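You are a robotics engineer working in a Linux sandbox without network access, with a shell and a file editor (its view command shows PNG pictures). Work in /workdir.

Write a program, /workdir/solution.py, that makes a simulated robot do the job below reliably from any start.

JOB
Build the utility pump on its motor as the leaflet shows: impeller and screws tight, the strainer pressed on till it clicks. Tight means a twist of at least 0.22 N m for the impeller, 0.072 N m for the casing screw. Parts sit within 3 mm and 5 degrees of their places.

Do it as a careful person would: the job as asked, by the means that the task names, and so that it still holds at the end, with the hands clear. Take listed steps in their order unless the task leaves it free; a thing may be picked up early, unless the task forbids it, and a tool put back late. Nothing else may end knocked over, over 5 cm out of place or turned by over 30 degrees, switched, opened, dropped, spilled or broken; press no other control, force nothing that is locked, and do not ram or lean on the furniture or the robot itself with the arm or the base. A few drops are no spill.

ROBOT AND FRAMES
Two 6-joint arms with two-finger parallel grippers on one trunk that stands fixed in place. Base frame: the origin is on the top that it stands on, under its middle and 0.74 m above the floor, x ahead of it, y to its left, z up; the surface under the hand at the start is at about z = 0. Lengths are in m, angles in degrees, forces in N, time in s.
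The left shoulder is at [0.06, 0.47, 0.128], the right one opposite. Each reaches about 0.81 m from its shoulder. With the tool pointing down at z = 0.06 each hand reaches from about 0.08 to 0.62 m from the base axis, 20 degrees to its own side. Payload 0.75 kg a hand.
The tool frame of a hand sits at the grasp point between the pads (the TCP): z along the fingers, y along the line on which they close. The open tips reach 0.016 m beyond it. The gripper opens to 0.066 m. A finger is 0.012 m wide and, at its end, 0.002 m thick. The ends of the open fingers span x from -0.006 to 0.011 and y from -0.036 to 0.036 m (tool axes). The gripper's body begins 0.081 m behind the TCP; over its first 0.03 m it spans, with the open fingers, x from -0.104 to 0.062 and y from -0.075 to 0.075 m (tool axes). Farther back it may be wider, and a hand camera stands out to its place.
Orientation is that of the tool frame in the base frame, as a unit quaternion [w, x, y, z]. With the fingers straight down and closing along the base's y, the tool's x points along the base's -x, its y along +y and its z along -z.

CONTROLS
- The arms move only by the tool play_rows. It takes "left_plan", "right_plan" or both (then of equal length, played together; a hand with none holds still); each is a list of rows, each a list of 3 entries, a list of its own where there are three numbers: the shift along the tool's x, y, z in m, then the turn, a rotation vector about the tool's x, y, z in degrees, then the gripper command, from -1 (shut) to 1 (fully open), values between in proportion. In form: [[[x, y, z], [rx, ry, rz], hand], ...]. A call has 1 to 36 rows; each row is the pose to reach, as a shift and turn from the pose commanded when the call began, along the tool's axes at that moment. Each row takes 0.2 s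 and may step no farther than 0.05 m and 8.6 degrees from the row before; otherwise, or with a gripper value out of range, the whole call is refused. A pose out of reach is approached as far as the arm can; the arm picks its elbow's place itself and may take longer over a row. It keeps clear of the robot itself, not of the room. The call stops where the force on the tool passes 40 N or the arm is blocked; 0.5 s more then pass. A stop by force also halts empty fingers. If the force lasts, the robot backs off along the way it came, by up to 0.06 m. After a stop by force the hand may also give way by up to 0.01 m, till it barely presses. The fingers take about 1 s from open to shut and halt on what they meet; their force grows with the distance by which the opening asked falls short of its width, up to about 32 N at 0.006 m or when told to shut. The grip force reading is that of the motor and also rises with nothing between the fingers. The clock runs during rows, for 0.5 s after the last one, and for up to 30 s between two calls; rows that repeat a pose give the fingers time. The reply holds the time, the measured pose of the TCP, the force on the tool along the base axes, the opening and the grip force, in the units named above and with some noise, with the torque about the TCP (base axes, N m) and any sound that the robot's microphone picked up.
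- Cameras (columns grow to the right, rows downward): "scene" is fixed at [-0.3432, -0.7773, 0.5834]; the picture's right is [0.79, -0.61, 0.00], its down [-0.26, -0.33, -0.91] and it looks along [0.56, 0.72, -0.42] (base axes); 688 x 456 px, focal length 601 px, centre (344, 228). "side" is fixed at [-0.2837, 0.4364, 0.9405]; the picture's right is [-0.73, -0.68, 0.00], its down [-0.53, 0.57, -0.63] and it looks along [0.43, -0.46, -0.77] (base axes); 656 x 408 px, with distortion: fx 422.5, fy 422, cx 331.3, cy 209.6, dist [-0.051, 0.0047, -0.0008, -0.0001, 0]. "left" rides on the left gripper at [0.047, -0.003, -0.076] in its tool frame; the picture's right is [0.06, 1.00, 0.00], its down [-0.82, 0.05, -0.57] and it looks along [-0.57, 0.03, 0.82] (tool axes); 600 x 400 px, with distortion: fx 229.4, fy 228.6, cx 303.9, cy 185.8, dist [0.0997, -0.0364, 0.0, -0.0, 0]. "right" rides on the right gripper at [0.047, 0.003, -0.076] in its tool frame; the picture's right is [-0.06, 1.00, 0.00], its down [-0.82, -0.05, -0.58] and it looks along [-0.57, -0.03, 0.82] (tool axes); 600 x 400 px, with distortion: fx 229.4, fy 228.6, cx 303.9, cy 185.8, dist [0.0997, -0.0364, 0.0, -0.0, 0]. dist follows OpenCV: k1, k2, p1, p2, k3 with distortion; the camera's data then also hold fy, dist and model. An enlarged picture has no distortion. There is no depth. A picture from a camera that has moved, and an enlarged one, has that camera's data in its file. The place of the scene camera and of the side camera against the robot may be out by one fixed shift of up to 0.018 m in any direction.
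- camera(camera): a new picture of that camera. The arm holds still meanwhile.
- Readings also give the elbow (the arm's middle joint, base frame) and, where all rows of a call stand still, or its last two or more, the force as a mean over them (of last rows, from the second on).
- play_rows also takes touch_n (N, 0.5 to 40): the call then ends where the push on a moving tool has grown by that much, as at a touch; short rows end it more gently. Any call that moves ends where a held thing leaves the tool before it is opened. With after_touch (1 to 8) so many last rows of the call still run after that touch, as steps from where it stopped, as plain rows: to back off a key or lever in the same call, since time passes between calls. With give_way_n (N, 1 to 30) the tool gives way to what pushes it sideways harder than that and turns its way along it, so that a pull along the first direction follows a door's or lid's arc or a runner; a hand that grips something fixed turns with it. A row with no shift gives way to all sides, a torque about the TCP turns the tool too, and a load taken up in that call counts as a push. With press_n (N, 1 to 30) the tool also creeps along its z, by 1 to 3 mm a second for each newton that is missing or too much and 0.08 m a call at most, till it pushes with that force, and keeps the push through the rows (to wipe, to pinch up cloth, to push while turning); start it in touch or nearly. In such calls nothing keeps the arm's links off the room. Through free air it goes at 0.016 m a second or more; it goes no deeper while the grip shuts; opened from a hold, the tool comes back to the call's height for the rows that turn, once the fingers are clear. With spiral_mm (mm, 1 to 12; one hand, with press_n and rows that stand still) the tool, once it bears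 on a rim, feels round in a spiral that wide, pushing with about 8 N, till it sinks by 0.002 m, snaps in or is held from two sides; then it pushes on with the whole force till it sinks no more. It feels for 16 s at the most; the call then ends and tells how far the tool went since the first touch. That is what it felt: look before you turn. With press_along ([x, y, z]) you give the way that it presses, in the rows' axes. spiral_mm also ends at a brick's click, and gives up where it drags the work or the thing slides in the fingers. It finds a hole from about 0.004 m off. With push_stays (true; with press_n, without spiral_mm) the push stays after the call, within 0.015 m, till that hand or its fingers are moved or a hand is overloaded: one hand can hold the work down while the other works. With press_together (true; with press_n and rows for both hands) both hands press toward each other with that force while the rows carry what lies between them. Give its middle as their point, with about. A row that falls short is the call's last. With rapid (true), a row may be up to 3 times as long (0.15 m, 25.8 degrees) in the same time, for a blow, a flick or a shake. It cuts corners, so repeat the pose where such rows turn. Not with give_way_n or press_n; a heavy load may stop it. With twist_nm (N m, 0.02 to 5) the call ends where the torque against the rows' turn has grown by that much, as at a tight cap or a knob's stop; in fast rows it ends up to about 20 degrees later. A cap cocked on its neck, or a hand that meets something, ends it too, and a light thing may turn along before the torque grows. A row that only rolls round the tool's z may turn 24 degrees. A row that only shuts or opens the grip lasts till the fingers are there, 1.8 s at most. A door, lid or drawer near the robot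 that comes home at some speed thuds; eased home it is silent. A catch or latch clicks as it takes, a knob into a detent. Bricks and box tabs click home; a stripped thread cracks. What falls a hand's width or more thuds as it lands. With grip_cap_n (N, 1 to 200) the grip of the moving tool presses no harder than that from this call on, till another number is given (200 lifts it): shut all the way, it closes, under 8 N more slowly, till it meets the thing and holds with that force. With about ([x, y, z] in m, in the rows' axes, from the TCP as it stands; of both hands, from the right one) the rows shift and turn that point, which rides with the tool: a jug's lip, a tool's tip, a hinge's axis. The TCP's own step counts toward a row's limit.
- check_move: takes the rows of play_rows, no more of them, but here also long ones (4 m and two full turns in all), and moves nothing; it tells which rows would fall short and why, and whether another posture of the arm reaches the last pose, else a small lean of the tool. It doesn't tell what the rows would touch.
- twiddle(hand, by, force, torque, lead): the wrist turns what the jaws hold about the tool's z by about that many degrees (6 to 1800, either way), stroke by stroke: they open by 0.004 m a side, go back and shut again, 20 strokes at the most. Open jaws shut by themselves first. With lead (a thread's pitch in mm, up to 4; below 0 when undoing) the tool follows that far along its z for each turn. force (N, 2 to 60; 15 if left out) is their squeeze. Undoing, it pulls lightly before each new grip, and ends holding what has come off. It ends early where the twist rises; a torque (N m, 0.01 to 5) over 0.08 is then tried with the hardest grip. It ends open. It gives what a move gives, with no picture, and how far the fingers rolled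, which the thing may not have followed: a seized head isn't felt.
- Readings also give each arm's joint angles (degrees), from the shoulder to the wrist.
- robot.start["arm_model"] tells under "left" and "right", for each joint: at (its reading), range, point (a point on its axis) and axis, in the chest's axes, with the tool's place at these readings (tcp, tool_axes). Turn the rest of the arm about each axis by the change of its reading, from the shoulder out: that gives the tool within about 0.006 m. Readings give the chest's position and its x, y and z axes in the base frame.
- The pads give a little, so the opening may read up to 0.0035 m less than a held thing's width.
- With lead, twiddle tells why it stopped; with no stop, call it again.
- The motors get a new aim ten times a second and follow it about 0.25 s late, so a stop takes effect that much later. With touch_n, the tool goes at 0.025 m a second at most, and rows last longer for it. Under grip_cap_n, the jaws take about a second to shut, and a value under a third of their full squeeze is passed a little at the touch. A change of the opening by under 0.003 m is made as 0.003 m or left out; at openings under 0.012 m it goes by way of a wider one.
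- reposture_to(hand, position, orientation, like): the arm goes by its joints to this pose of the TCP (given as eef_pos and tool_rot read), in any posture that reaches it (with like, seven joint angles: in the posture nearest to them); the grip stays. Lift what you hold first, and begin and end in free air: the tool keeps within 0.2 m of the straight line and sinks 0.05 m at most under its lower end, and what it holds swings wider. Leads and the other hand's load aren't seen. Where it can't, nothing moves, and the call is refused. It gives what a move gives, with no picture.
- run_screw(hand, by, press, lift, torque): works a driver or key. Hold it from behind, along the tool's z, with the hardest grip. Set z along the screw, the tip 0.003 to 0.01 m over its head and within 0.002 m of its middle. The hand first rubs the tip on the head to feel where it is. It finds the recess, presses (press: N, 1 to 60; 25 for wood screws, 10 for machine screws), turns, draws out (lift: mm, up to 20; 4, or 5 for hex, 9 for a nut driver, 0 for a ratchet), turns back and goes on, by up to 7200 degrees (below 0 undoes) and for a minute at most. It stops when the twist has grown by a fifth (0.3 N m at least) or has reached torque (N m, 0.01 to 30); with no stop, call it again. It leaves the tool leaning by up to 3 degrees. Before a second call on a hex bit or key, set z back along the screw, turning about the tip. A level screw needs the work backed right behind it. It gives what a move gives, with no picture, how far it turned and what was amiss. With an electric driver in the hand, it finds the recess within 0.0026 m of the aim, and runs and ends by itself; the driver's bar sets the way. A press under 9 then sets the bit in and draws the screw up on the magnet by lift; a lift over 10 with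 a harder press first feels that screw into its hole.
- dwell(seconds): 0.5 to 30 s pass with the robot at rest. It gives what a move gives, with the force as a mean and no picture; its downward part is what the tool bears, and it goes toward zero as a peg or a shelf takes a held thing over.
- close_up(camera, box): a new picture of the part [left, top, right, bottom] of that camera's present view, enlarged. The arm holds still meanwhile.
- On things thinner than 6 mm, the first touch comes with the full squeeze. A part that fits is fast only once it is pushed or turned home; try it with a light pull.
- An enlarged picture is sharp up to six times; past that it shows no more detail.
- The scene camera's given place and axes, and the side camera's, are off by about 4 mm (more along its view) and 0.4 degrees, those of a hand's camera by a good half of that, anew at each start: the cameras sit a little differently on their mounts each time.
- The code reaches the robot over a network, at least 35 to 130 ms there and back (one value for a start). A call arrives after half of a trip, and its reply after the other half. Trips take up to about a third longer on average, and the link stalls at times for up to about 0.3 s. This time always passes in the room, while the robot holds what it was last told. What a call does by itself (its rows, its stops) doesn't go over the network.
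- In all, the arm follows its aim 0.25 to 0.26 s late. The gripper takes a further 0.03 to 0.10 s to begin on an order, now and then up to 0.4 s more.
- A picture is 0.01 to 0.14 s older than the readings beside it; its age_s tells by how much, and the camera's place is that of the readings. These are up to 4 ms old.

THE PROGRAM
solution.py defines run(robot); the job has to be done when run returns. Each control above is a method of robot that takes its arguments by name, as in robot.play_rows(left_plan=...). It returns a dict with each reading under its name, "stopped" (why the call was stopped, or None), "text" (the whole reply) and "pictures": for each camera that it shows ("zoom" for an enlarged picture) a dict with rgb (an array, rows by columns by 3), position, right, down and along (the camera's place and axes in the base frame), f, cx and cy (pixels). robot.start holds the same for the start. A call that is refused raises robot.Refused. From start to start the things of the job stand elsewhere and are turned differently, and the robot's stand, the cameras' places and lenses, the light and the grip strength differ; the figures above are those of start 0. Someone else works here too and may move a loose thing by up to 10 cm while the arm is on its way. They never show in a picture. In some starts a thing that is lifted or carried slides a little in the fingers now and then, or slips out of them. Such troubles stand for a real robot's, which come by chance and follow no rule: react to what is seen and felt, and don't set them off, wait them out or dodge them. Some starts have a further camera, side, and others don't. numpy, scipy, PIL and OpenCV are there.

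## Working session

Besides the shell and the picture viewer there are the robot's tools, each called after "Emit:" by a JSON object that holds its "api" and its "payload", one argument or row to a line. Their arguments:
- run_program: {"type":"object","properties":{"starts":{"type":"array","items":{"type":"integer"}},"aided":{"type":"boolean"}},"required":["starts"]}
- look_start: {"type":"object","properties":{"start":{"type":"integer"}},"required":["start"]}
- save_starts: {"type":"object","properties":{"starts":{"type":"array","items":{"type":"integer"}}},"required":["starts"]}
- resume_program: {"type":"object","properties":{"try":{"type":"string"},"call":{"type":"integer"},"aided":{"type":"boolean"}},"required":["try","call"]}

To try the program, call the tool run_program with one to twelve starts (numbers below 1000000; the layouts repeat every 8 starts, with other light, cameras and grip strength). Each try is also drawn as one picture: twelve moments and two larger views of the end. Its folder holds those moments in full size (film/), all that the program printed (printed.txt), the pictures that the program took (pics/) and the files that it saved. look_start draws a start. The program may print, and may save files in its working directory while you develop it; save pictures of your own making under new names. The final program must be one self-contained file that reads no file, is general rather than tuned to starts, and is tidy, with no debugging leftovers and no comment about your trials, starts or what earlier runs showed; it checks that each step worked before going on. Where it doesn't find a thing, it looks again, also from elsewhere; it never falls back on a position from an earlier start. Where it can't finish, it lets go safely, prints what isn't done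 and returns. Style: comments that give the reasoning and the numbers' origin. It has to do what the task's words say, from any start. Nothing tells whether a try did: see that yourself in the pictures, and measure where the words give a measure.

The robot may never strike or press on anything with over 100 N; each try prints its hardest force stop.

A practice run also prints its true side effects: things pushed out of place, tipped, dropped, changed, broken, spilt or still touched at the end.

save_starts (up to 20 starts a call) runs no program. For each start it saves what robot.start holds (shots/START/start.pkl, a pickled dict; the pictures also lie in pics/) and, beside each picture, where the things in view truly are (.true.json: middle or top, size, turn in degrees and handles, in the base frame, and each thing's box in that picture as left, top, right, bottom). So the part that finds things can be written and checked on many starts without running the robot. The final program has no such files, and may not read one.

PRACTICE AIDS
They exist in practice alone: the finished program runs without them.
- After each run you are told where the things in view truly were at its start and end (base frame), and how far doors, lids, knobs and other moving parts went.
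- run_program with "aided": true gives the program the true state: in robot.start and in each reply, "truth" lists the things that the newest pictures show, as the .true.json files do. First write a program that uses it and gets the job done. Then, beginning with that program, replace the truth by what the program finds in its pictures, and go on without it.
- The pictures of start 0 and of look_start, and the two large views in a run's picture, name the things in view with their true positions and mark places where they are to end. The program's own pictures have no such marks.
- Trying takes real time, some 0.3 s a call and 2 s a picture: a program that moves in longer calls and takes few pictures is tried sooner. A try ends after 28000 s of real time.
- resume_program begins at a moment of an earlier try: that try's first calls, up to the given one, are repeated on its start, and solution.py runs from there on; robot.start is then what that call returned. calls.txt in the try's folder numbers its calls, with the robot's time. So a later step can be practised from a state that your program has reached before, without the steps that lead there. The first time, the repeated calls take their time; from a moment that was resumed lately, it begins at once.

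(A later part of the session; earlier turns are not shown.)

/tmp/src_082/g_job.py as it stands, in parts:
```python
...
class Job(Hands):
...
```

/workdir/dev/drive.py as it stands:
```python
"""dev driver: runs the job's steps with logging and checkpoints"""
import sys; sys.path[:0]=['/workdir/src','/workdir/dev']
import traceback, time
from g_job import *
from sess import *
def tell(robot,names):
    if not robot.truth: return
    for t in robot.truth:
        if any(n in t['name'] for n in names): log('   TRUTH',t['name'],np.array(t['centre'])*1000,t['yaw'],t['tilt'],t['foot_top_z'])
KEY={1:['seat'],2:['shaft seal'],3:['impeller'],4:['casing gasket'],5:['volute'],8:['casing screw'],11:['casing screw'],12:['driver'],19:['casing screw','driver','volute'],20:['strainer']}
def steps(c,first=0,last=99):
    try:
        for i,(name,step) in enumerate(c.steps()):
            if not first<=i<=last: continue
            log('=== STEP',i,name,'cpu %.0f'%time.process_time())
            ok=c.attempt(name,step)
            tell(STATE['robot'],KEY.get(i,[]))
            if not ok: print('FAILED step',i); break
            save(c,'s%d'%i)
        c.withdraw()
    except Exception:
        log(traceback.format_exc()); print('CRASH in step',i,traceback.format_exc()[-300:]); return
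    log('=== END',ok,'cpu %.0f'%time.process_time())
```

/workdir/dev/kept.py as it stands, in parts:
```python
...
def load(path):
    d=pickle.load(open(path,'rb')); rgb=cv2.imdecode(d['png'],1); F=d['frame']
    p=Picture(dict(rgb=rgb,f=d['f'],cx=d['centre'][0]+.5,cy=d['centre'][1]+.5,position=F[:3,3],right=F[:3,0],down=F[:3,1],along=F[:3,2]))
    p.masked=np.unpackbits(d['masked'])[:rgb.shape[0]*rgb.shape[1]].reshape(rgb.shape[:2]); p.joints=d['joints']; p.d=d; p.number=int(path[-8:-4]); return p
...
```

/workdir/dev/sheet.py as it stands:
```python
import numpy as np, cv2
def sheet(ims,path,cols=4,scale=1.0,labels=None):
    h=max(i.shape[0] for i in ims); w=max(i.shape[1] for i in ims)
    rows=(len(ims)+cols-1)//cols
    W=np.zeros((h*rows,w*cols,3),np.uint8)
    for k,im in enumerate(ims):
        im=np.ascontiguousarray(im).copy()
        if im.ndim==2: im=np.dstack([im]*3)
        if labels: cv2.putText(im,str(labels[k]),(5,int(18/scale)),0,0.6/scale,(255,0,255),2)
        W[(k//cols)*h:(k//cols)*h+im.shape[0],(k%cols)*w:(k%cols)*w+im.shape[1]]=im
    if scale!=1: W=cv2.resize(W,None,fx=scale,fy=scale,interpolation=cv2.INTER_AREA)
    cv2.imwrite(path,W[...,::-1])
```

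Emit:
{"api": "run_program", "payload": {
  "starts": [124,125,126,127,128,129,130,131,132,133,134,135]
}}

```text
start 124: the program ran to its end; ended at 1483 s after 1067 calls; force stops 0; side effects: none; picture: runs/083_start124/film.png
truly, at the start (base frame, m): seal seat middle [0.024, 0.257, 0.005], turned -53.0 degrees; shaft seal middle [0.137, 0.185, 0.006], turned -53.0 degrees; casing gasket middle [0.268, 0.395, 0.016], turned -85.0 degrees; volute casing middle [0.294, -0.206, 0.025], turned -81.0 degrees; impeller middle [0.149, 0.254, 0.006], turned -116.0 degrees; casing screw middle [0.038, -0.095, 0.029], turned -108.0 degrees; casing screw middle [0.026, -0.133, 0.029], turned -108.0 degrees; casing screw middle [0.013, -0.171, 0.029], turned -108.0 degrees; inlet strainer middle [0.189, -0.363, 0.012], turned -59.0 degrees; gasket rest middle [0.268, 0.395, 0.007], turned -85.0 degrees; leaflet middle [0.492, 0.158, 0.133], turned -105.0 degrees; stubby screwdriver middle [0.063, -0.309, 0.054], turned 87.0 degrees; driver holder middle [0.065, -0.312, 0.018], turned -83.0 degrees
truly, at the end (base frame, m): seal seat middle [0.176, 0.03, 0.105], turned -30.0 degrees; shaft seal middle [0.176, 0.03, 0.116], turned -55.0 degrees; casing gasket middle [0.176, 0.03, 0.102], turned -151.0 degrees; volute casing middle [0.184, 0.018, 0.129], turned -91.0 degrees; impeller middle [0.176, 0.03, 0.127], turned 17.0 degrees; casing screw middle [0.142, -0.019, 0.119], turned 70.0 degrees; casing screw middle [0.142, 0.079, 0.119], turned -10.0 degrees; casing screw middle [0.236, 0.03, 0.119], turned -5.0 degrees; inlet strainer middle [0.176, 0.03, 0.152], turned -21.0 degrees; gasket rest middle [0.268, 0.395, 0.007], turned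 -85.0 degrees; stubby screwdriver middle [0.063, -0.308, 0.054], turned 83.0 degrees; driver holder middle [0.065, -0.312, 0.018], turned -83.0 degrees; leaflet middle [0.492, 0.158, 0.133], turned -105.0 degrees
The pump is built.

start 125: the program ran to its end; ended at 1309 s after 889 calls; force stops 0; side effects: none; picture: runs/083_start125/film.png
truly, at the start (base frame, m): seal seat middle [0.197, -0.154, 0.005], turned 93.0 degrees; shaft seal middle [0.112, -0.061, 0.006], turned 96.0 degrees; casing gasket middle [0.137, -0.291, 0.016], turned 116.0 degrees; volute casing middle [0.016, 0.265, 0.025], turned 106.0 degrees; impeller middle [0.032, -0.11, 0.006], turned 116.0 degrees; casing screw middle [0.271, 0.126, 0.029], turned 121.0 degrees; casing screw middle [0.251, 0.161, 0.029], turned 121.0 degrees; casing screw middle [0.23, 0.195, 0.029], turned 121.0 degrees; inlet strainer middle [0.175, 0.374, 0.012], turned 74.0 degrees; screw holder middle [0.251, 0.161, 0.012], turned 121.0 degrees; gasket rest middle [0.137, -0.291, 0.007], turned 116.0 degrees; stubby screwdriver middle [0.245, 0.461, 0.054], turned -95.0 degrees; driver holder middle [0.243, 0.464, 0.018], turned 95.0 degrees
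truly, at the end (base frame, m): seal seat middle [0.124, 0.07, 0.105], turned 112.0 degrees; shaft seal middle [0.124, 0.07, 0.116], turned 94.0 degrees; casing gasket middle [0.124, 0.07, 0.102], turned 91.0 degrees; volute casing middle [0.115, 0.081, 0.129], turned 90.0 degrees; impeller middle [0.124, 0.07, 0.127], turned 28.0 degrees; casing screw middle [0.064, 0.07, 0.119], turned -119.0 degrees; casing screw middle [0.158, 0.021, 0.119], turned -72.0 degrees; casing screw middle [0.158, 0.119, 0.119], turned -95.0 degrees; inlet strainer middle [0.124, 0.069, 0.152], turned 33.0 degrees; stubby screwdriver middle [0.245, 0.459, 0.054], turned -93.0 degrees; driver holder middle [0.243, 0.464, 0.018], turned 95.0 degrees; gasket rest middle [0.137, -0.291, 0.007], turned 116.0 degrees; screw holder middle [0.251, 0.161, 0.012], turned 121.0 degrees
The pump is built.

start 126: the program ran to its end; ended at 1309 s after 945 calls; force stops 0; side effects: none; picture: runs/083_start126/film.png
truly, at the start (base frame, m): seal seat middle [0.107, 0.207, 0.005], turned -118.0 degrees; shaft seal middle [0.058, 0.297, 0.006], turned -61.0 degrees; casing gasket middle [0.265, 0.391, 0.016], turned -97.0 degrees; volute casing middle [0.233, -0.204, 0.025], turned -71.0 degrees; impeller middle [0.03, 0.162, 0.006], turned -52.0 degrees; casing screw middle [0.093, -0.132, 0.029], turned -113.0 degrees; casing screw middle [0.077, -0.168, 0.029], turned -113.0 degrees; casing screw middle [0.062, -0.205, 0.029], turned -113.0 degrees; inlet strainer middle [0.204, -0.348, 0.012], turned -83.0 degrees; leaflet middle [0.49, -0.071, 0.133], turned -79.0 degrees; gasket rest middle [0.265, 0.391, 0.007], turned -97.0 degrees; screw holder middle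 [0.077, -0.168, 0.012], turned -113.0 degrees; stubby screwdriver middle [0.037, -0.312, 0.054], turned 81.0 degrees; driver holder middle [0.039, -0.315, 0.018], turned -89.0 degrees
truly, at the end (base frame, m): seal seat middle [0.176, 0.03, 0.105], turned -112.0 degrees; shaft seal middle [0.176, 0.03, 0.116], turned -45.0 degrees; casing gasket middle [0.176, 0.03, 0.102], turned -159.0 degrees; volute casing middle [0.185, 0.019, 0.129], turned -90.0 degrees; impeller middle [0.176, 0.03, 0.127], turned 113.0 degrees; casing screw middle [0.142, -0.019, 0.119], turned 59.0 degrees; casing screw middle [0.142, 0.079, 0.119], turned 45.0 degrees; casing screw middle [0.236, 0.03, 0.119], turned 3.0 degrees; inlet strainer middle [0.176, 0.031, 0.152], turned -31.0 degrees; gasket rest middle [0.265, 0.391, 0.007], turned -97.0 degrees; stubby screwdriver middle [0.038, -0.311, 0.054], turned 95.0 degrees; driver holder middle [0.039, -0.316, 0.018], turned -89.0 degrees; screw holder middle [0.077, -0.168, 0.012], turned -113.0 degrees
The pump is built.

start 127: the program ran to its end; ended at 1450 s after 1034 calls; force stops 0; side effects: none; picture: runs/083_start127/film.png
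truly, at the start (base frame, m): seal seat middle [0.036, 0.229, 0.005], turned -107.0 degrees; shaft seal middle [-0.038, 0.166, 0.006], turned -94.0 degrees; casing gasket middle [0.231, 0.377, 0.016], turned -128.0 degrees; volute casing middle [0.281, -0.207, 0.025], turned -89.0 degrees; impeller middle [0.257, 0.225, 0.006], turned -76.0 degrees; casing screw middle [0.017, -0.115, 0.029], turned -76.0 degrees; casing screw middle [0.027, -0.154, 0.029], turned -76.0 degrees; casing screw middle [0.037, -0.193, 0.029], turned -76.0 degrees; inlet strainer middle [0.228, -0.396, 0.012], turned -61.0 degrees; leaflet middle [0.476, 0.14, 0.133], turned -79.0 degrees; gasket rest middle [0.231, 0.377, 0.007], turned -128.0 degrees; stubby screwdriver middle [0.05, -0.284, 0.054], turned 83.0 degrees; driver holder middle [0.052, -0.287, 0.018], turned -87.0 degrees
truly, at the end (base frame, m): seal seat middle [0.176, 0.03, 0.105], turned -86.0 degrees; shaft seal middle [0.176, 0.03, 0.116], turned -62.0 degrees; casing gasket middle [0.175, 0.03, 0.102], turned -173.0 degrees; volute casing middle [0.185, 0.019, 0.129], turned -90.0 degrees; impeller middle [0.176, 0.03, 0.127], turned 40.0 degrees; casing screw middle [0.236, 0.03, 0.119], turned 29.0 degrees; casing screw middle [0.142, 0.079, 0.119], turned 81.0 degrees; casing screw middle [0.142, -0.019, 0.119], turned 90.0 degrees; inlet strainer middle [0.176, 0.031, 0.152], turned -8.0 degrees; gasket rest middle [0.231, 0.377, 0.007], turned -128.0 degrees; stubby screwdriver middle [0.052, -0.284, 0.054], turned 96.0 degrees; driver holder middle [0.052, -0.287, 0.018], turned -87.0 degrees; leaflet middle [0.476, 0.14, 0.133], turned -79.0 degrees; screw holder middle [0.027, -0.154, 0.012], turned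 -76.0 degrees
The pump is built.

start 128: the program ran to its end; ended at 1457 s after 1014 calls; force stops 0; side effects: none; picture: runs/083_start128/film.png
truly, at the start (base frame, m): seal seat middle [0.115, 0.262, 0.005], turned -109.0 degrees; shaft seal middle [0.004, 0.246, 0.006], turned -70.0 degrees; casing gasket middle [0.201, 0.363, 0.016], turned -90.0 degrees; volute casing middle [0.29, -0.226, 0.025], turned -85.0 degrees; impeller middle [0.11, 0.167, 0.006], turned -81.0 degrees; casing screw middle [0.072, -0.126, 0.029], turned -109.0 degrees; casing screw middle [0.059, -0.163, 0.029], turned -109.0 degrees; casing screw middle [0.046, -0.201, 0.029], turned -109.0 degrees; inlet strainer middle [0.256, -0.388, 0.012], turned -78.0 degrees; leaflet middle [0.408, 0.126, 0.133], turned -85.0 degrees; gasket rest middle [0.201, 0.363, 0.007], turned -90.0 degrees; screw holder middle [0.059, -0.163, 0.012], turned -109.0 degrees; stubby screwdriver middle [0.038, -0.299, 0.054], turned 97.0 degrees; driver holder middle [0.04, -0.302, 0.018], turned -73.0 degrees
truly, at the end (base frame, m): seal seat middle [0.176, 0.03, 0.105], turned -109.0 degrees; shaft seal middle [0.176, 0.03, 0.116], turned -41.0 degrees; casing gasket middle [0.175, 0.03, 0.102], turned -157.0 degrees; volute casing middle [0.185, 0.019, 0.129], turned -89.0 degrees; impeller middle [0.176, 0.03, 0.127], turned 65.0 degrees; casing screw middle [0.142, -0.019, 0.119], turned 35.0 degrees; casing screw middle [0.142, 0.079, 0.119], turned 40.0 degrees; casing screw middle [0.236, 0.03, 0.119], turned -18.0 degrees; inlet strainer middle [0.176, 0.031, 0.152], turned -24.0 degrees; gasket rest middle [0.201, 0.363, 0.007], turned -90.0 degrees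; stubby screwdriver middle [0.039, -0.297, 0.054], turned 134.0 degrees; driver holder middle [0.04, -0.302, 0.018], turned -73.0 degrees; leaflet middle [0.408, 0.126, 0.133], turned -85.0 degrees; screw holder middle [0.059, -0.163, 0.012], turned -109.0 degrees
The pump is built.

start 129: the program ran to its end; ended at 1326 s after 975 calls; force stops 0; side effects: none; picture: runs/083_start129/film.png
truly, at the start (base frame, m): seal seat middle [0.008, 0.202, 0.005], turned -55.0 degrees; shaft seal middle [0.176, 0.189, 0.006], turned -99.0 degrees; casing gasket middle [0.249, 0.423, 0.016], turned -83.0 degrees; volute casing middle [0.189, -0.217, 0.025], turned -84.0 degrees; impeller middle [0.261, 0.263, 0.006], turned -94.0 degrees; casing screw middle [0.055, -0.118, 0.029], turned -82.0 degrees; casing screw middle [0.06, -0.158, 0.029], turned -82.0 degrees; casing screw middle [0.066, -0.198, 0.029], turned -82.0 degrees; inlet strainer middle [0.196, -0.399, 0.012], turned -112.0 degrees; gasket rest middle [0.249, 0.423, 0.007], turned -83.0 degrees; stubby screwdriver middle [0.02, -0.31, 0.054], turned 61.0 degrees; driver holder middle [0.02, -0.313, 0.018], turned -109.0 degrees; leaflet middle [0.483, -0.071, 0.133], turned -106.0 degrees
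truly, at the end (base frame, m): seal seat middle [0.176, 0.03, 0.105], turned -30.0 degrees; shaft seal middle [0.176, 0.03, 0.116], turned -107.0 degrees; casing gasket middle [0.176, 0.03, 0.102], turned -155.0 degrees; volute casing middle [0.185, 0.019, 0.129], turned -90.0 degrees; impeller middle [0.176, 0.03, 0.127], turned 14.0 degrees; casing screw middle [0.142, -0.019, 0.119], turned 92.0 degrees; casing screw middle [0.142, 0.079, 0.119], turned 61.0 degrees; casing screw middle [0.236, 0.03, 0.119], turned 34.0 degrees; inlet strainer middle [0.176, 0.031, 0.152], turned -67.0 degrees; gasket rest middle [0.249, 0.423, 0.007], turned -83.0 degrees; stubby screwdriver middle [0.023, -0.309, 0.054], turned 102.0 degrees; driver holder middle [0.02, -0.313, 0.018], turned -109.0 degrees; screw holder middle [0.06, -0.158, 0.012], turned -82.0 degrees
The pump is built.

start 130: the program ran to its end; ended at 1643 s after 1124 calls; force stops 0; side effects: none; picture: runs/083_start130/film.png
truly, at the start (base frame, m): seal seat middle [0.016, 0.224, 0.005], turned -117.0 degrees; shaft seal middle [-0.083, 0.243, 0.006], turned -115.0 degrees; casing gasket middle [0.202, 0.328, 0.016], turned -91.0 degrees; volute casing middle [0.175, -0.173, 0.025], turned -73.0 degrees; impeller middle [0.098, 0.315, 0.006], turned -79.0 degrees; casing screw middle [-0.007, -0.103, 0.029], turned -58.0 degrees; casing screw middle [0.015, -0.137, 0.029], turned -58.0 degrees; casing screw middle [0.036, -0.171, 0.029], turned -58.0 degrees; inlet strainer middle [0.139, -0.339, 0.012], turned -66.0 degrees; leaflet middle [0.393, 0.154, 0.133], turned -90.0 degrees; gasket rest middle [0.202, 0.328, 0.007], turned -91.0 degrees; stubby screwdriver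 middle [0.026, -0.298, 0.054], turned 78.0 degrees; bearing box middle [0.611, -0.42, 0.04], turned -96.0 degrees; driver holder middle [0.027, -0.302, 0.018], turned -93.0 degrees
truly, at the end (base frame, m): seal seat middle [0.126, 0.08, 0.105], turned -98.0 degrees; shaft seal middle [0.126, 0.08, 0.116], turned -82.0 degrees; casing gasket middle [0.125, 0.08, 0.102], turned -164.0 degrees; volute casing middle [0.135, 0.069, 0.129], turned -90.0 degrees; impeller middle [0.126, 0.08, 0.127], turned 61.0 degrees; casing screw middle [0.092, 0.031, 0.119], turned -114.0 degrees; casing screw middle [0.092, 0.129, 0.119], turned 113.0 degrees; casing screw middle [0.186, 0.08, 0.119], turned 71.0 degrees; inlet strainer middle [0.126, 0.081, 0.152], turned -37.0 degrees; gasket rest middle [0.202, 0.328, 0.007], turned -91.0 degrees; stubby screwdriver middle [0.026, -0.298, 0.054], turned 98.0 degrees; leaflet middle [0.393, 0.154, 0.133], turned -90.0 degrees; driver holder middle [0.027, -0.303, 0.018], turned -94.0 degrees; bearing box middle [0.611, -0.42, 0.04], turned -96.0 degrees
Trying to check the first screw: the screwdriver has shifted in the fingers.
The pump is built.

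start 131: the program ran to its end; ended at 1319 s after 980 calls; force stops 0; side effects: none; picture: runs/083_start131/film.png
truly, at the start (base frame, m): seal seat middle [0.017, 0.243, 0.005], turned -60.0 degrees; shaft seal middle [0.064, 0.308, 0.006], turned -68.0 degrees; casing gasket middle [0.202, 0.353, 0.016], turned -91.0 degrees; volute casing middle [0.23, -0.197, 0.025], turned -76.0 degrees; impeller middle [0.028, 0.124, 0.006], turned -103.0 degrees; casing screw middle [0.041, -0.136, 0.029], turned -55.0 degrees; casing screw middle [0.064, -0.169, 0.029], turned -55.0 degrees; casing screw middle [0.087, -0.201, 0.029], turned -55.0 degrees; inlet strainer middle [0.194, -0.35, 0.012], turned -104.0 degrees; gasket rest middle [0.202, 0.353, 0.007], turned -91.0 degrees; stubby screwdriver middle [0.064, -0.308, 0.054], turned 52.0 degrees; leaflet middle [0.449, -0.073, 0.133], turned -93.0 degrees; driver holder middle [0.064, -0.312, 0.018], turned -118.0 degrees
truly, at the end (base frame, m): seal seat middle [0.176, 0.03, 0.105], turned -35.0 degrees; shaft seal middle [0.176, 0.03, 0.116], turned -55.0 degrees; casing gasket middle [0.175, 0.029, 0.102], turned -158.0 degrees; volute casing middle [0.185, 0.019, 0.129], turned -90.0 degrees; impeller middle [0.176, 0.03, 0.127], turned 20.0 degrees; casing screw middle [0.236, 0.03, 0.119], turned 28.0 degrees; casing screw middle [0.142, 0.079, 0.119], turned 94.0 degrees; casing screw middle [0.142, -0.019, 0.119], turned 74.0 degrees; inlet strainer middle [0.176, 0.031, 0.152], turned -68.0 degrees; gasket rest middle [0.202, 0.352, 0.007], turned -91.0 degrees; stubby screwdriver middle [0.066, -0.307, 0.054], turned 59.0 degrees; driver holder middle [0.064,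 -0.312, 0.018], turned -118.0 degrees; screw holder middle [0.064, -0.169, 0.012], turned -55.0 degrees; leaflet middle [0.449, -0.073, 0.133], turned -93.0 degrees
The pump is built.

start 132: the program ran to its end; ended at 1345 s after 1008 calls; force stops 0; side effects: none; picture: runs/083_start132/film.png
truly, at the start (base frame, m): seal seat middle [0.024, 0.257, 0.005], turned -53.0 degrees; shaft seal middle [0.137, 0.185, 0.006], turned -53.0 degrees; casing gasket middle [0.268, 0.395, 0.016], turned -85.0 degrees; volute casing middle [0.294, -0.206, 0.025], turned -81.0 degrees; impeller middle [0.149, 0.254, 0.006], turned -116.0 degrees; casing screw middle [0.038, -0.095, 0.029], turned -108.0 degrees; casing screw middle [0.026, -0.133, 0.029], turned -108.0 degrees; casing screw middle [0.013, -0.171, 0.029], turned -108.0 degrees; inlet strainer middle [0.189, -0.363, 0.012], turned -59.0 degrees; gasket rest middle [0.268, 0.395, 0.007], turned -85.0 degrees; leaflet middle [0.492, 0.158, 0.133], turned -105.0 degrees; stubby screwdriver middle [0.063, -0.309, 0.054], turned 87.0 degrees; driver holder middle [0.065, -0.312, 0.018], turned -83.0 degrees
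truly, at the end (base frame, m): seal seat middle [0.176, 0.03, 0.105], turned -30.0 degrees; shaft seal middle [0.176, 0.03, 0.116], turned -54.0 degrees; casing gasket middle [0.176, 0.029, 0.102], turned -157.0 degrees; volute casing middle [0.184, 0.018, 0.129], turned -90.0 degrees; impeller middle [0.176, 0.03, 0.127], turned 19.0 degrees; casing screw middle [0.142, 0.079, 0.119], turned -158.0 degrees; casing screw middle [0.236, 0.03, 0.119], turned -3.0 degrees; inlet strainer middle [0.175, 0.03, 0.152], turned -21.0 degrees; gasket rest middle [0.268, 0.395, 0.007], turned -85.0 degrees; stubby screwdriver middle [0.063, -0.307, 0.054], turned 99.0 degrees; driver holder middle [0.065, -0.312, 0.018], turned -83.0 degrees; leaflet middle [0.492, 0.158, 0.133], turned -105.0 degrees
The pump is built.

start 133: the program ran to its end; ended at 1139 s after 812 calls; force stops 0; side effects: none; picture: runs/083_start133/film.png
truly, at the start (base frame, m): seal seat middle [0.197, -0.154, 0.005], turned 93.0 degrees; shaft seal middle [0.112, -0.061, 0.006], turned 96.0 degrees; casing gasket middle [0.137, -0.291, 0.016], turned 116.0 degrees; volute casing middle [0.016, 0.265, 0.025], turned 106.0 degrees; impeller middle [0.032, -0.11, 0.006], turned 116.0 degrees; casing screw middle [0.271, 0.126, 0.029], turned 121.0 degrees; casing screw middle [0.251, 0.161, 0.029], turned 121.0 degrees; casing screw middle [0.23, 0.195, 0.029], turned 121.0 degrees; inlet strainer middle [0.175, 0.374, 0.012], turned 74.0 degrees; screw holder middle [0.251, 0.161, 0.012], turned 121.0 degrees; gasket rest middle [0.137, -0.291, 0.007], turned 116.0 degrees; stubby screwdriver middle [0.245, 0.461, 0.054], turned -95.0 degrees; driver holder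 middle [0.243, 0.464, 0.018], turned 95.0 degrees
truly, at the end (base frame, m): seal seat middle [0.124, 0.07, 0.105], turned 111.0 degrees; shaft seal middle [0.124, 0.07, 0.116], turned 95.0 degrees; casing gasket middle [0.124, 0.069, 0.102], turned 91.0 degrees; volute casing middle [0.116, 0.081, 0.129], turned 90.0 degrees; impeller middle [0.124, 0.07, 0.127], turned 29.0 degrees; casing screw middle [0.064, 0.07, 0.119], turned -105.0 degrees; casing screw middle [0.158, 0.021, 0.119], turned -78.0 degrees; casing screw middle [0.158, 0.119, 0.119], turned -61.0 degrees; inlet strainer middle [0.124, 0.069, 0.152], turned 32.0 degrees; stubby screwdriver middle [0.244, 0.459, 0.054], turned -86.0 degrees; driver holder middle [0.243, 0.464, 0.018], turned 95.0 degrees; gasket rest middle [0.137, -0.291, 0.007], turned 116.0 degrees; screw holder middle [0.251, 0.161, 0.012], turned 121.0 degrees
The pump is built.

start 134: the program ran to its end; ended at 1467 s after 998 calls; force stops 0; side effects: none; picture: runs/083_start134/film.png
truly, at the start (base frame, m): seal seat middle [0.107, 0.207, 0.005], turned -118.0 degrees; shaft seal middle [0.058, 0.297, 0.006], turned -61.0 degrees; casing gasket middle [0.265, 0.391, 0.016], turned -97.0 degrees; volute casing middle [0.233, -0.204, 0.025], turned -71.0 degrees; impeller middle [0.03, 0.162, 0.006], turned -52.0 degrees; casing screw middle [0.093, -0.132, 0.029], turned -113.0 degrees; casing screw middle [0.077, -0.168, 0.029], turned -113.0 degrees; casing screw middle [0.062, -0.205, 0.029], turned -113.0 degrees; inlet strainer middle [0.204, -0.348, 0.012], turned -83.0 degrees; gasket rest middle [0.265, 0.391, 0.007], turned -97.0 degrees; stubby screwdriver middle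 [0.037, -0.312, 0.054], turned 81.0 degrees; driver holder middle [0.039, -0.315, 0.018], turned -89.0 degrees; leaflet middle [0.49, -0.071, 0.133], turned -79.0 degrees
truly, at the end (base frame, m): seal seat middle [0.176, 0.03, 0.105], turned -111.0 degrees; shaft seal middle [0.176, 0.03, 0.116], turned -46.0 degrees; casing gasket middle [0.175, 0.03, 0.102], turned -158.0 degrees; volute casing middle [0.184, 0.019, 0.129], turned -89.0 degrees; impeller middle [0.176, 0.03, 0.127], turned 110.0 degrees; casing screw middle [0.236, 0.03, 0.119], turned 1.0 degrees; inlet strainer middle [0.176, 0.03, 0.152], turned -47.0 degrees; gasket rest middle [0.265, 0.391, 0.007], turned -97.0 degrees; stubby screwdriver middle [0.038, -0.31, 0.054], turned 92.0 degrees; driver holder middle [0.039, -0.315, 0.018], turned -89.0 degrees; screw holder middle [0.077, -0.168, 0.012], turned -113.0 degrees
Trying to put the screwdriver back: the hole for the screwdriver doesn't show.
The pump is built.

start 135: the program ran to its end; ended at 1527 s after 1071 calls; force stops 0; side effects: none; picture: runs/083_start135/film.png
truly, at the start (base frame, m): seal seat middle [0.036, 0.229, 0.005], turned -107.0 degrees; shaft seal middle [-0.038, 0.166, 0.006], turned -94.0 degrees; casing gasket middle [0.231, 0.377, 0.016], turned -128.0 degrees; volute casing middle [0.281, -0.207, 0.025], turned -89.0 degrees; impeller middle [0.257, 0.225, 0.006], turned -76.0 degrees; casing screw middle [0.017, -0.115, 0.029], turned -76.0 degrees; casing screw middle [0.027, -0.154, 0.029], turned -76.0 degrees; casing screw middle [0.037, -0.193, 0.029], turned -76.0 degrees; inlet strainer middle [0.228, -0.396, 0.012], turned -61.0 degrees; leaflet middle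 [0.476, 0.14, 0.133], turned -79.0 degrees; gasket rest middle [0.231, 0.377, 0.007], turned -128.0 degrees; stubby screwdriver middle [0.05, -0.284, 0.054], turned 83.0 degrees; driver holder middle [0.052, -0.287, 0.018], turned -87.0 degrees
truly, at the end (base frame, m): seal seat middle [0.176, 0.03, 0.105], turned -85.0 degrees; shaft seal middle [0.176, 0.03, 0.115], turned -61.0 degrees; casing gasket middle [0.176, 0.029, 0.102], turned -173.0 degrees; volute casing middle [0.185, 0.019, 0.129], turned -89.0 degrees; impeller middle [0.176, 0.03, 0.127], turned 23.0 degrees; casing screw middle [0.142, 0.079, 0.119], turned 69.0 degrees; casing screw middle [0.236, 0.03, 0.119], turned 4.0 degrees; inlet strainer middle [0.176, 0.031, 0.152], turned -8.0 degrees; gasket rest middle [0.231, 0.377, 0.007], turned -128.0 degrees; stubby screwdriver middle [0.052, -0.282, 0.054], turned 124.0 degrees; driver holder middle [0.052, -0.287, 0.018], turned -87.0 degrees; leaflet middle [0.476, 0.14, 0.133], turned -79.0 degrees; screw holder middle [0.027, -0.154, 0.012], turned -76.0 degrees
The pump is built.
```

```bash
cd /workdir && cat runs/081_start115/solution.py | head -70; cat dev/stub.py; cat dev/earpics.py
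```

```text
def run(robot):
    def yaw():
        for cam in ('scene','right'):
            T=robot.camera(camera=cam).get('truth',[])
            for t in T:
                if t['name']=='casing screw' and t['centre'][1]>0.06: return t['yaw']
    print(yaw(),robot.start['right_torque'],robot.start['right_ft_force'])
    for k in range(20):
        r=robot.play_rows(right_plan=[[[0,0,0],[0,0,a],-1] for a in (2,4,6,6,6)])
        print('%.0f:%s t%.2f z%.1f'%(r['right_joint angles'][6],yaw(),r['right_torque'][2],r['right_eef_pos'][2]*1000),end='; ')
    robot.play_rows(right_plan=[[[0,0,-0.01*a],[0,0,0],-1] for a in (1,2,3,4,5)]); print(yaw())
import sys; sys.path[:0]=['/workdir/src','/workdir/dev']
from drive import *
def run(robot):
    robot=Spy(robot); c=Job(robot); steps(c)
import sys,glob,cv2,json,numpy as np; sys.path[:0]=['/workdir/dev']
from sheet import sheet
run=sys.argv[1]; ims=[]
for s in map(int,sys.argv[2:]):
    fs=sorted(glob.glob('/workdir/runs/%s_start%d/pics/*_zoom.json'%(run,s)),key=lambda f:int(f.split('/')[-1].split('_')[0]))
    got=[]
    for f in fs[::-1][8:60]:
        v=json.load(open(f)); p=np.array(v['position'])
        if 0.295<p[2]<0.345 and v['f']<900 and -0.1<p[1]<0.2 and all(np.linalg.norm(p-q)>0.03 for q,_ in got) and len(got)<3:
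            im=cv2.imread(f[:-4]+'png'); y=(im[...,2].astype(int)-im[...,0]>45)
            if y.mean()>0.05: got.append((p,f))
    for p,f in got[::-1]:
        im=cv2.imread(f[:-4]+'png')[::-1,::-1][190:400,195:405].copy()
        cv2.putText(im,'%d %s'%(s,f.split('/')[-1].split('_')[0]),(2,12),0,0.45,(255,0,255),1); ims.append(im[...,::-1])
sheet(ims,'/workdir/v/a.png',9 if len(ims)>12 else 6,0.8)
```

```bash
cd /workdir && python3 dev/earpics.py 083 132 134 135 130 2>&1 | tail -5
```

```text
(no output)
```

View /workdir/v/a.png

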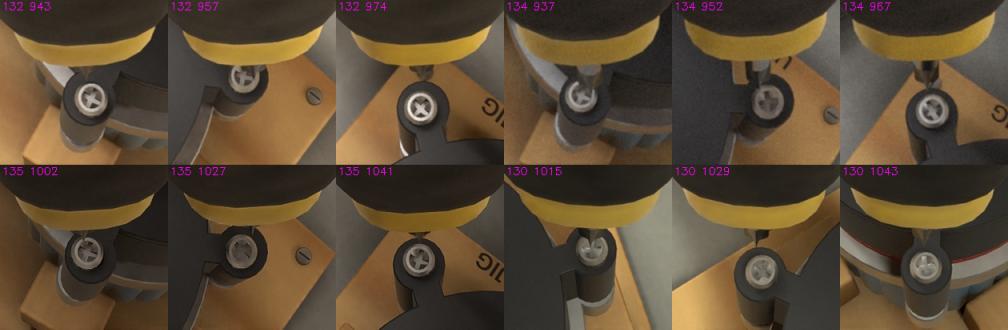

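```bash
cd /workdir && cat dev/drive.py; tail -5 runs/083_start132/calls.txt
```

```text
"""dev driver: runs the job's steps with logging and checkpoints"""
import sys; sys.path[:0]=['/workdir/src','/workdir/dev']
import traceback, time
from g_job import *
from sess import *
def tell(robot,names):
    if not robot.truth: return
    for t in robot.truth:
        if any(n in t['name'] for n in names): log('   TRUTH',t['name'],np.array(t['centre'])*1000,t['yaw'],t['tilt'],t['foot_top_z'])
KEY={1:['seat'],2:['shaft seal'],3:['impeller'],4:['casing gasket'],5:['volute'],8:['casing screw'],11:['casing screw'],12:['driver'],19:['casing screw','driver','volute'],20:['strainer']}
def steps(c,first=0,last=99):
    try:
        for i,(name,step) in enumerate(c.steps()):
            if not first<=i<=last: continue
            log('=== STEP',i,name,'cpu %.0f'%time.process_time())
            ok=c.attempt(name,step)
            tell(STATE['robot'],KEY.get(i,[]))
            if not ok: print('FAILED step',i); break
            save(c,'s%d'%i)
        c.withdraw()
    except Exception:
        log(traceback.format_exc()); print('CRASH in step',i,traceback.format_exc()[-300:]); return
    log('=== END',ok,'cpu %.0f'%time.process_time())
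1004 1340.8 s play_rows
1005 1340.9 s close_up
1006 1341.2 s close_up
1007 1341.5 s check_move
1008 1344.7 s play_rows
```

```bash
cd /workdir && sed -n 1,175p src/e_cell.py | cut -c1-150; cat dev/sess.py | head -70
```

```text
from d_parts import *  # BUILD-DROP


# ---------------------------------------------------------------------------------------
# The work place: what is where, and how to get about in it
# ---------------------------------------------------------------------------------------

BENCH_LOW, BENCH_HIGH = (-0.22, -0.62), (0.5, 0.62)  # a little more than the arms reach
# An outline in the right place has 0.5 to 0.9 of its length on edges, and less against a
# background of its own shade. The best of many wrong places has up to 0.3.
FAINT, FAIR, SURE = 0.2, 0.35, 0.5


class NoWay(Trouble):
    """An arm has not moved, as it would not have got there."""


def upright(place):
    return shift(*place[:3, 3]) @ turn_z(bearing(place[:3, 0]))


def apart(place, other):
    return float(np.linalg.norm((place - other)[:2, 3]))


def hand_points(opening):
    """Points on the hand's hull in the tool's frame. The fingers are (z, least x, most x, y
    beyond the pad). The box that the robot's description gives for the body shows in the
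    scene camera as a cross: the fingers' rail, a bracket ahead and the camera behind."""
    points = [(x, side * (opening / MM / 2 + y), z) for side in (1, -1)
              for z, low, high, out in ((16, -1, 9, 2), (-10, -11, 14, 14), (-30, -19, 17, 38), (-55, -25, 20, 42))
              for x in (low, high) for y in (0, out)]
    for low, high, half, bottom in ((-38, 38, 75, -81), (-104, -50, 35, -98), (45, 62, 20, -72)):
        points += [(x, y, z) for x in np.linspace(low, high, 5) for y in np.linspace(-half, half, 9) for z in (bottom, -140)]
    return np.array(points) * MM


def room_at_mast(points):
    """The least distance from some points to the robot's mast: a square pole that leans back
    by 20 degrees, on a stepped round foot. The sizes are the scene camera's, plus 2 mm. The
    robot's own check leaves no margin for the errors of its joints."""
    axis = np.outer(0.036 - 0.36 * points[:, 2], (1, 0))
    pole = np.linalg.norm(np.maximum(np.abs(points[:, :2] - axis) - 17 * MM, 0), axis=1)
    out = np.linalg.norm(points[:, :2], axis=1)
    foot = [np.maximum(out - radius * MM, points[:, 2] - top * MM) for radius, top in ((52, 72), (35, 117))]
    return float(np.min([np.where(points[:, 2] > 0.1, pole * np.cos(np.radians(20)), 1.0)] + foot))


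def candidates(overhead, part, keep=3):
    """Where a picture, turned to look straight down, has the part's outline and colour."""
    eye, height = overhead.frame[:3, 3], part.rests + part.top
    guesses = [inverse(overhead.frame) @ shift(*eye[:2], height) @ turn_z(turn) for turn in part.turns]
    found = []
    for value, guess, ray in slide_search(overhead, part.outline, guesses, np.inf, keep=12):
        place = overhead.frame @ pose(guess[:3, :3], ray * (eye[2] - height)) @ shift(z=-part.top)
        if value > 0.12 and part.looks_right(overhead, place):
            if all(apart(place, other) > part.radius for other in found):
                found.append(place)
    return found[:keep]


def fit_turn(picture, part, seen, spread):
    """Fits a nearly round part anew, at the turn that suits its key best."""
    return locate(picture, part.shape, [best_turn(picture, part.key, seen.place)], 0, spread)


def fit_motor(picture, guess):
    """Fits the motor from a poor guess: first its round body, then the turn of its ears."""
    seen = locate(picture, MOTOR_BODY, nearer_and_farther(picture, guess, 0.08), 0.04, leeway(20, 20, 5), level=False)
    return fit_turn(picture, MOTOR, seen, leeway(20, 20, 5, 3))


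class Cell:
    """Only one arm works at a time; the other is parked at its side of the bench."""

    def __init__(self, robot):
        self.calibration = Calibration()
        self.arms = [Arm(robot, name, self.calibration) for name in ("left", "right")]
        self.places = {}  # where each thing on the bench was last seen
        self.misses = []  # (part, place) where a close look showed nothing of it
        self.built = {}  # the parts on the motor, with poses in its frame

    @property
    def motor(self):
        return self.calibration.motor()

    # ----- getting about

    def obstacles(self, without=()):
        """The posts that take in what stands on the bench."""
        things = [(part, self.motor if part is MOTOR else upright(place)) for part, place in self.places.items()]
        things += [(part, self.motor @ place) for part, place in self.built.items()]
        return [(place @ at, half, radius, place[2, 3] + top)
                for part, place in things if part not in without for at, half, radius, top in part.hull]

    def room_at(self, points, without=()):
        """The least distance from some points to anything on the bench."""
        least = room_at_mast(points)
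        for place, half, radius, top in self.obstacles(without):
            beyond = np.maximum(np.abs(carry(inverse(place), points)[:, :2]) - half, 0)
            least = min(least, np.maximum(np.linalg.norm(beyond, axis=1) - radius, points[:, 2] - top).min())
        return least

    def clearance(self, arm, poses, opening=None, without=()):
        """The same for a hand and its load, in any of some poses."""
        points = hand_points(arm.opening if opening is None else opening)
        if arm.load:
            points = np.r_[points, carry(arm.load.held, arm.load.part.foot)]
        return self.room_at(np.concatenate([carry(place, points) for place in poses]), without)

    def route(self, arm, goal, below):
        """The lowest way to a pose, straight or up, across and down, that keeps 15 mm from
        everything (or as much as its ends do). The robot must not meet itself on it, nor on
        a way `below` its end."""
        start = arm.tool
        first, last = (min(self.clearance(arm, [end]) - 2 * MM, 15 * MM) for end in (start, goal))

        def lifted(end, height):
            return arm.within_reach(shift(z=max(0, height - end[2, 3])) @ end)

        def ways():
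            yield [(goal, max(first, last))]
            for height in np.arange(min(start[2, 3], goal[2, 3]) + 0.02, 0.33, 0.025):
                yield [(lifted(start, height), first), (lifted(goal, height), 15 * MM), (goal, last)]
            # The mast stands at the origin, so a detour ahead of it may be the only way.
            for ahead in (0.16, 0.24):
                corner = arm.within_reach(pose(goal[:3, :3], (ahead, (start[1, 3] + goal[1, 3]) / 2, 0.24)))
                yield [(lifted(start, 0.24), first), (corner, 15 * MM), (lifted(goal, 0.24), 15 * MM), (goal, last)]

        clear, toward_mast = 0, unit(goal[:3, 3] * (-1, -1, 0)) * 12 * MM  # a landing swerves that much
        for way in ways():
            path = [arm.joints]
            for corner, needed in way:
                leg = arm.line(corner, path[-1])
                if leg is None or self.clearance(arm, [arm.tool_at(joints) for joints in leg]) < needed:
                    break
                path += leg
            else:
                clear += 1  # low ways that differ by a little would all meet the robot alike
                onward = [path[-1]]
                for step in (-UP * below, -UP * below + toward_mast, toward_mast):
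                    onward += arm.line(shift(*step) @ goal, onward[-1]) or []
                if (clear % 3 == 1 or len(way) > 3) and arm.would_reach(path[1:] + onward):
                    return path[1:]
        return None

    def go(self, arm, goals, opening=None, below=0.0):
        """Goes to the first of several poses that it can get to."""
        if arm.adrift:
            arm.anchor()
        for goal in goals:
            if arm.room(goal) > 1 and self.clearance(arm, [goal], opening) > 4 * MM:
                path = self.route(arm, goal, below)
                if path:
                    return arm.follow(path, opening)
        raise NoWay(f"the {arm.name} arm finds no clear way")

    def park(self, arm):
        """Out of the other arm's way, and higher than anything on the bench."""
        spot = hand_pose((0.26, 0.42 * arm.side, 0.28), 0)
        if apart(arm.tool, spot) > 0.03 or arm.tool[2, 3] < 0.25:
            self.go(arm, [spot])

    def travel(self, arm, goals, opening=None, below=0.0):
        for other in self.arms:
            if other is not arm:
                self.park(other)
        self.go(arm, goals, opening, below)

    def look_at(self, arm, point, distance, turn=0.0, lean=0.0):
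        """Takes the open hand to where its camera has a clear view of a point."""
        heading = arm.outward(point) + turn
        self.travel(arm, [arm.view(point, distance, heading, lean + more) for more in (0, 10, 20, 30)], OPENING)

    def nearest_first(self, place):
import sys; sys.path[:0]=['/workdir/src','/workdir/dev']
import pickle,os,glob,importlib,copyreg
from a_log import *
import d_parts
def _part(n): return getattr(d_parts,{'MOTOR_TOP':'MOTOR'}.get(n,n))
def _red(p): return _part,([k for k,v in vars(d_parts).items() if v is p][0],)
copyreg.pickle(d_parts.Part,_red)
def save(c,tag,**extra):
    robots=[a.robot for a in c.arms]
    for a in c.arms: a.robot=None
    pickle.dump((c,STATE['n'],extra),open('ck_%s.pkl'%tag,'wb')); log('CHECKPOINT',tag,'call',STATE['n'])
    for a,r in zip(c.arms,robots): a.robot=r
def restore(robot,run,tag):
    c,n,extra=pickle.load(open(glob.glob('/workdir/runs/%s*/ck_%s.pkl'%(run,tag))[0],'rb')); STATE['n']=n
    for a in c.arms: a.robot=robot; a.note(robot.start)
    return c
def truth(robot,name):
    import numpy as np
    return [(np.array(t['centre']),t['yaw'],t['tilt']) for t in robot.truth if t['name']==name]
```

```bash
cd /workdir && cat > solution.py <<'E'
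import sys; sys.path[:0]=['/workdir/src','/workdir/dev']
from drive import *
def run(robot):
    robot=Spy(robot); c=Job(robot); steps(c,0,0)
E
```

```text
(no output)
```

Emit:
{"api": "resume_program", "payload": {
  "try": "083_start132",
  "call": 0
}}

```text
refused: call: 1 to 1008 in that try
```

Emit:
{"api": "resume_program", "payload": {
  "try": "083_start132",
  "call": 1
}}

```text
start 132: the program crashed; ended at 0 s after 0 calls; force stops 0; side effects: none; picture: runs/084_start132/film.png
truly, at the start (base frame, m): seal seat middle [0.024, 0.257, 0.005], turned -53.0 degrees; shaft seal middle [0.137, 0.185, 0.006], turned -53.0 degrees; casing gasket middle [0.268, 0.395, 0.016], turned -85.0 degrees; volute casing middle [0.294, -0.206, 0.025], turned -81.0 degrees; impeller middle [0.149, 0.254, 0.006], turned -116.0 degrees; casing screw middle [0.038, -0.095, 0.029], turned -108.0 degrees; casing screw middle [0.026, -0.133, 0.029], turned -108.0 degrees; casing screw middle [0.013, -0.171, 0.029], turned -108.0 degrees; inlet strainer middle [0.189, -0.363, 0.012], turned -59.0 degrees; gasket rest middle [0.268, 0.395, 0.007], turned -85.0 degrees; leaflet middle [0.492, 0.158, 0.133], turned -105.0 degrees; stubby screwdriver middle [0.063, -0.309, 0.054], turned 87.0 degrees; driver holder middle [0.065, -0.312, 0.018], turned -83.0 degrees
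truly, at the end (base frame, m): seal seat middle [0.024, 0.257, 0.005], turned -53.0 degrees; shaft seal middle [0.137, 0.185, 0.006], turned -53.0 degrees; casing gasket middle [0.268, 0.395, 0.016], turned -85.0 degrees; volute casing middle [0.294, -0.206, 0.025], turned -81.0 degrees; impeller middle [0.149, 0.254, 0.006], turned -116.0 degrees; casing screw middle [0.038, -0.095, 0.029], turned -108.0 degrees; casing screw middle [0.026, -0.133, 0.029], turned -108.0 degrees; casing screw middle [0.013, -0.171, 0.029], turned -108.0 degrees; inlet strainer middle [0.189, -0.363, 0.012], turned -59.0 degrees; gasket rest middle [0.268, 0.395, 0.007], turned -85.0 degrees; leaflet middle [0.492, 0.158, 0.133], turned -105.0 degrees; stubby screwdriver middle [0.063, -0.309, 0.054], turned 87.0 degrees; driver holder middle [0.065, -0.312, 0.018], turned -83.0 degrees
Traceback (most recent call last):
  File "solution.py", line 4, in run
    robot=Spy(robot); c=Job(robot); steps(c,0,0)
                        ~~~^^^^^^^
  File "/workdir/src/g_job.py", line 33, in __init__
    super().__init__(robot)
    ~~~~~~~~~~~~~~~~^^^^^^^
  File "/workdir/src/f_hands.py", line 121, in __init__
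    super().__init__(robot)
    ~~~~~~~~~~~~~~~~^^^^^^^
  File "/workdir/src/e_cell.py", line 78, in __init__
    self.arms = [Arm(robot, name, self.calibration) for name in ("left", "right")]
                 ~~~^^^^^^^^^^^^^^^^^^^^^^^^^^^^^^^
  File "/workdir/src/c_arm.py", line 158, in __init__
    self.lens = robot.start["pictures"][name]
                ~~~~~~~~~~~~~~~~~~~~~~~^^^^^^
KeyError: 'left'
```

Emit:
{"api": "save_starts", "payload": {
  "starts": [132]
}}

```text
shots/132: start.pkl, pics/000_scene.true.json, pics/000_right.true.json, pics/000_left.true.json, pics/000_side.true.json
```

```bash
cd /workdir && head -3 runs/083_start132/calls.txt; cat src/a_log.py dev/a_log.py 2>/dev/null | head -70
```

```text
1 0.1 s close_up
2 1.2 s reposture_to
3 1.3 s check_move
import os, sys, time, pickle, numpy as np, cv2
np.set_printoptions(precision=2, suppress=True, linewidth=220)
STATE = dict(n=0, robot=None, t0=time.time(), pics=0)
def log(*a):
    with open(STATE.get('file', 'log.txt'), 'a') as f: print('[%d %.0fs]' % (STATE['n'], STATE.get('t', 0)), *a, file=f)
def remarks(r):
    return [l for l in r['text'].split('\n') if l and not l.startswith(('left_', 'right_', 'chest', 't:', 'stops so far', 'left joints', 'right joints'))]
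class Spy:
    """counts calls"""
    def __init__(s, robot):
        s.r = robot; s.start = robot.start; s.Refused = robot.Refused; s.truth = robot.start.get('truth'); STATE['robot'] = s
    def __getattr__(s, k):
        f = getattr(s.r, k)
        def g(**kw):
            r = f(**kw); STATE['n'] += 1
            if 't' in r: STATE['t'] = r['t']
            if r.get('truth'): s.truth = r['truth']
            if k not in ('close_up', 'camera') and remarks(r) and remarks(r) != ['every row is in reach']: log(k, remarks(r))
            return r
        return g
def keep_picture(arm, picture):
    picture.number = STATE['n']
    os.makedirs('kept', exist_ok=True)
    pickle.dump(dict(hand=arm.name, joints=picture.joints, frame=picture.frame, mount=arm.mount, opening=arm.opening, f=picture.f, centre=picture.centre,
                     values=arm.calibration.values.copy(), png=cv2.imencode('.png', picture.rgb)[1], masked=np.packbits(picture.masked)), open('kept/%04d.pkl' % STATE['n'], 'wb'))
def show(picture, items, tag=''):
    from dbg import draw
    os.makedirs('seen', exist_ok=True)
    im = np.ascontiguousarray(draw(picture, items, flip=True))
    cv2.putText(im, '%s %s' % (getattr(picture, 'number', ''), tag), (5, 18), 0, 0.55, (255, 0, 255), 2)
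    STATE['pics'] += 1
    cv2.imwrite('seen/%04d_%03d.jpg' % (getattr(picture, 'number', 0), STATE['pics']), im[..., ::-1], [1, 90])
def keep_move(arm, piece):
    with open('moves.txt', 'a') as f:
        print(STATE['n'], arm.name, len(piece), *('%.3f' % v for v in np.degrees(np.r_[arm.aim, arm.joints])), '%.4f' % arm.opening, *arm.force, *arm.torque, file=f)
def log_screws():
    r = STATE['robot']
    if r and r.truth: log('YAW', [t['yaw'] for t in r.truth if t['name'] == 'casing screw'])
```

```bash
cd /workdir && cat > solution.py <<'E'
import sys; sys.path[:0]=['/workdir/src','/workdir/dev']
from drive import *
def run(robot):
    robot=Spy(robot); robot.start=pickle.load(open('/workdir/shots/132/start.pkl','rb')); c=Job(robot); steps(c,0,0)
E
```

```text
(no output)
```

Emit:
{"api": "resume_program", "payload": {
  "try": "083_start132",
  "call": 1
}}

```text
start 132: the program ran to its end; ended at 121 s after 139 calls; force stops 0; side effects: none; picture: runs/086_start132/film.png
truly, at the start (base frame, m): seal seat middle [0.024, 0.257, 0.005], turned -53.0 degrees; shaft seal middle [0.137, 0.185, 0.006], turned -53.0 degrees; casing gasket middle [0.268, 0.395, 0.016], turned -85.0 degrees; volute casing middle [0.294, -0.206, 0.025], turned -81.0 degrees; impeller middle [0.149, 0.254, 0.006], turned -116.0 degrees; casing screw middle [0.038, -0.095, 0.029], turned -108.0 degrees; casing screw middle [0.026, -0.133, 0.029], turned -108.0 degrees; casing screw middle [0.013, -0.171, 0.029], turned -108.0 degrees; inlet strainer middle [0.189, -0.363, 0.012], turned -59.0 degrees; gasket rest middle [0.268, 0.395, 0.007], turned -85.0 degrees; leaflet middle [0.492, 0.158, 0.133], turned -105.0 degrees; stubby screwdriver middle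 [0.063, -0.309, 0.054], turned 87.0 degrees; driver holder middle [0.065, -0.312, 0.018], turned -83.0 degrees
truly, at the end (base frame, m): seal seat middle [0.024, 0.257, 0.005], turned -53.0 degrees; shaft seal middle [0.137, 0.185, 0.006], turned -53.0 degrees; casing gasket middle [0.268, 0.395, 0.016], turned -85.0 degrees; volute casing middle [0.294, -0.206, 0.025], turned -81.0 degrees; impeller middle [0.149, 0.254, 0.006], turned -116.0 degrees; casing screw middle [0.038, -0.095, 0.029], turned -108.0 degrees; casing screw middle [0.026, -0.133, 0.029], turned -108.0 degrees; casing screw middle [0.013, -0.171, 0.029], turned -108.0 degrees; inlet strainer middle [0.189, -0.363, 0.012], turned -59.0 degrees; gasket rest middle [0.268, 0.395, 0.007], turned -85.0 degrees; stubby screwdriver middle [0.063, -0.309, 0.054], turned 87.0 degrees; driver holder middle [0.065, -0.312, 0.018], turned -83.0 degrees; leaflet middle [0.492, 0.158, 0.133], turned -105.0 degrees
```

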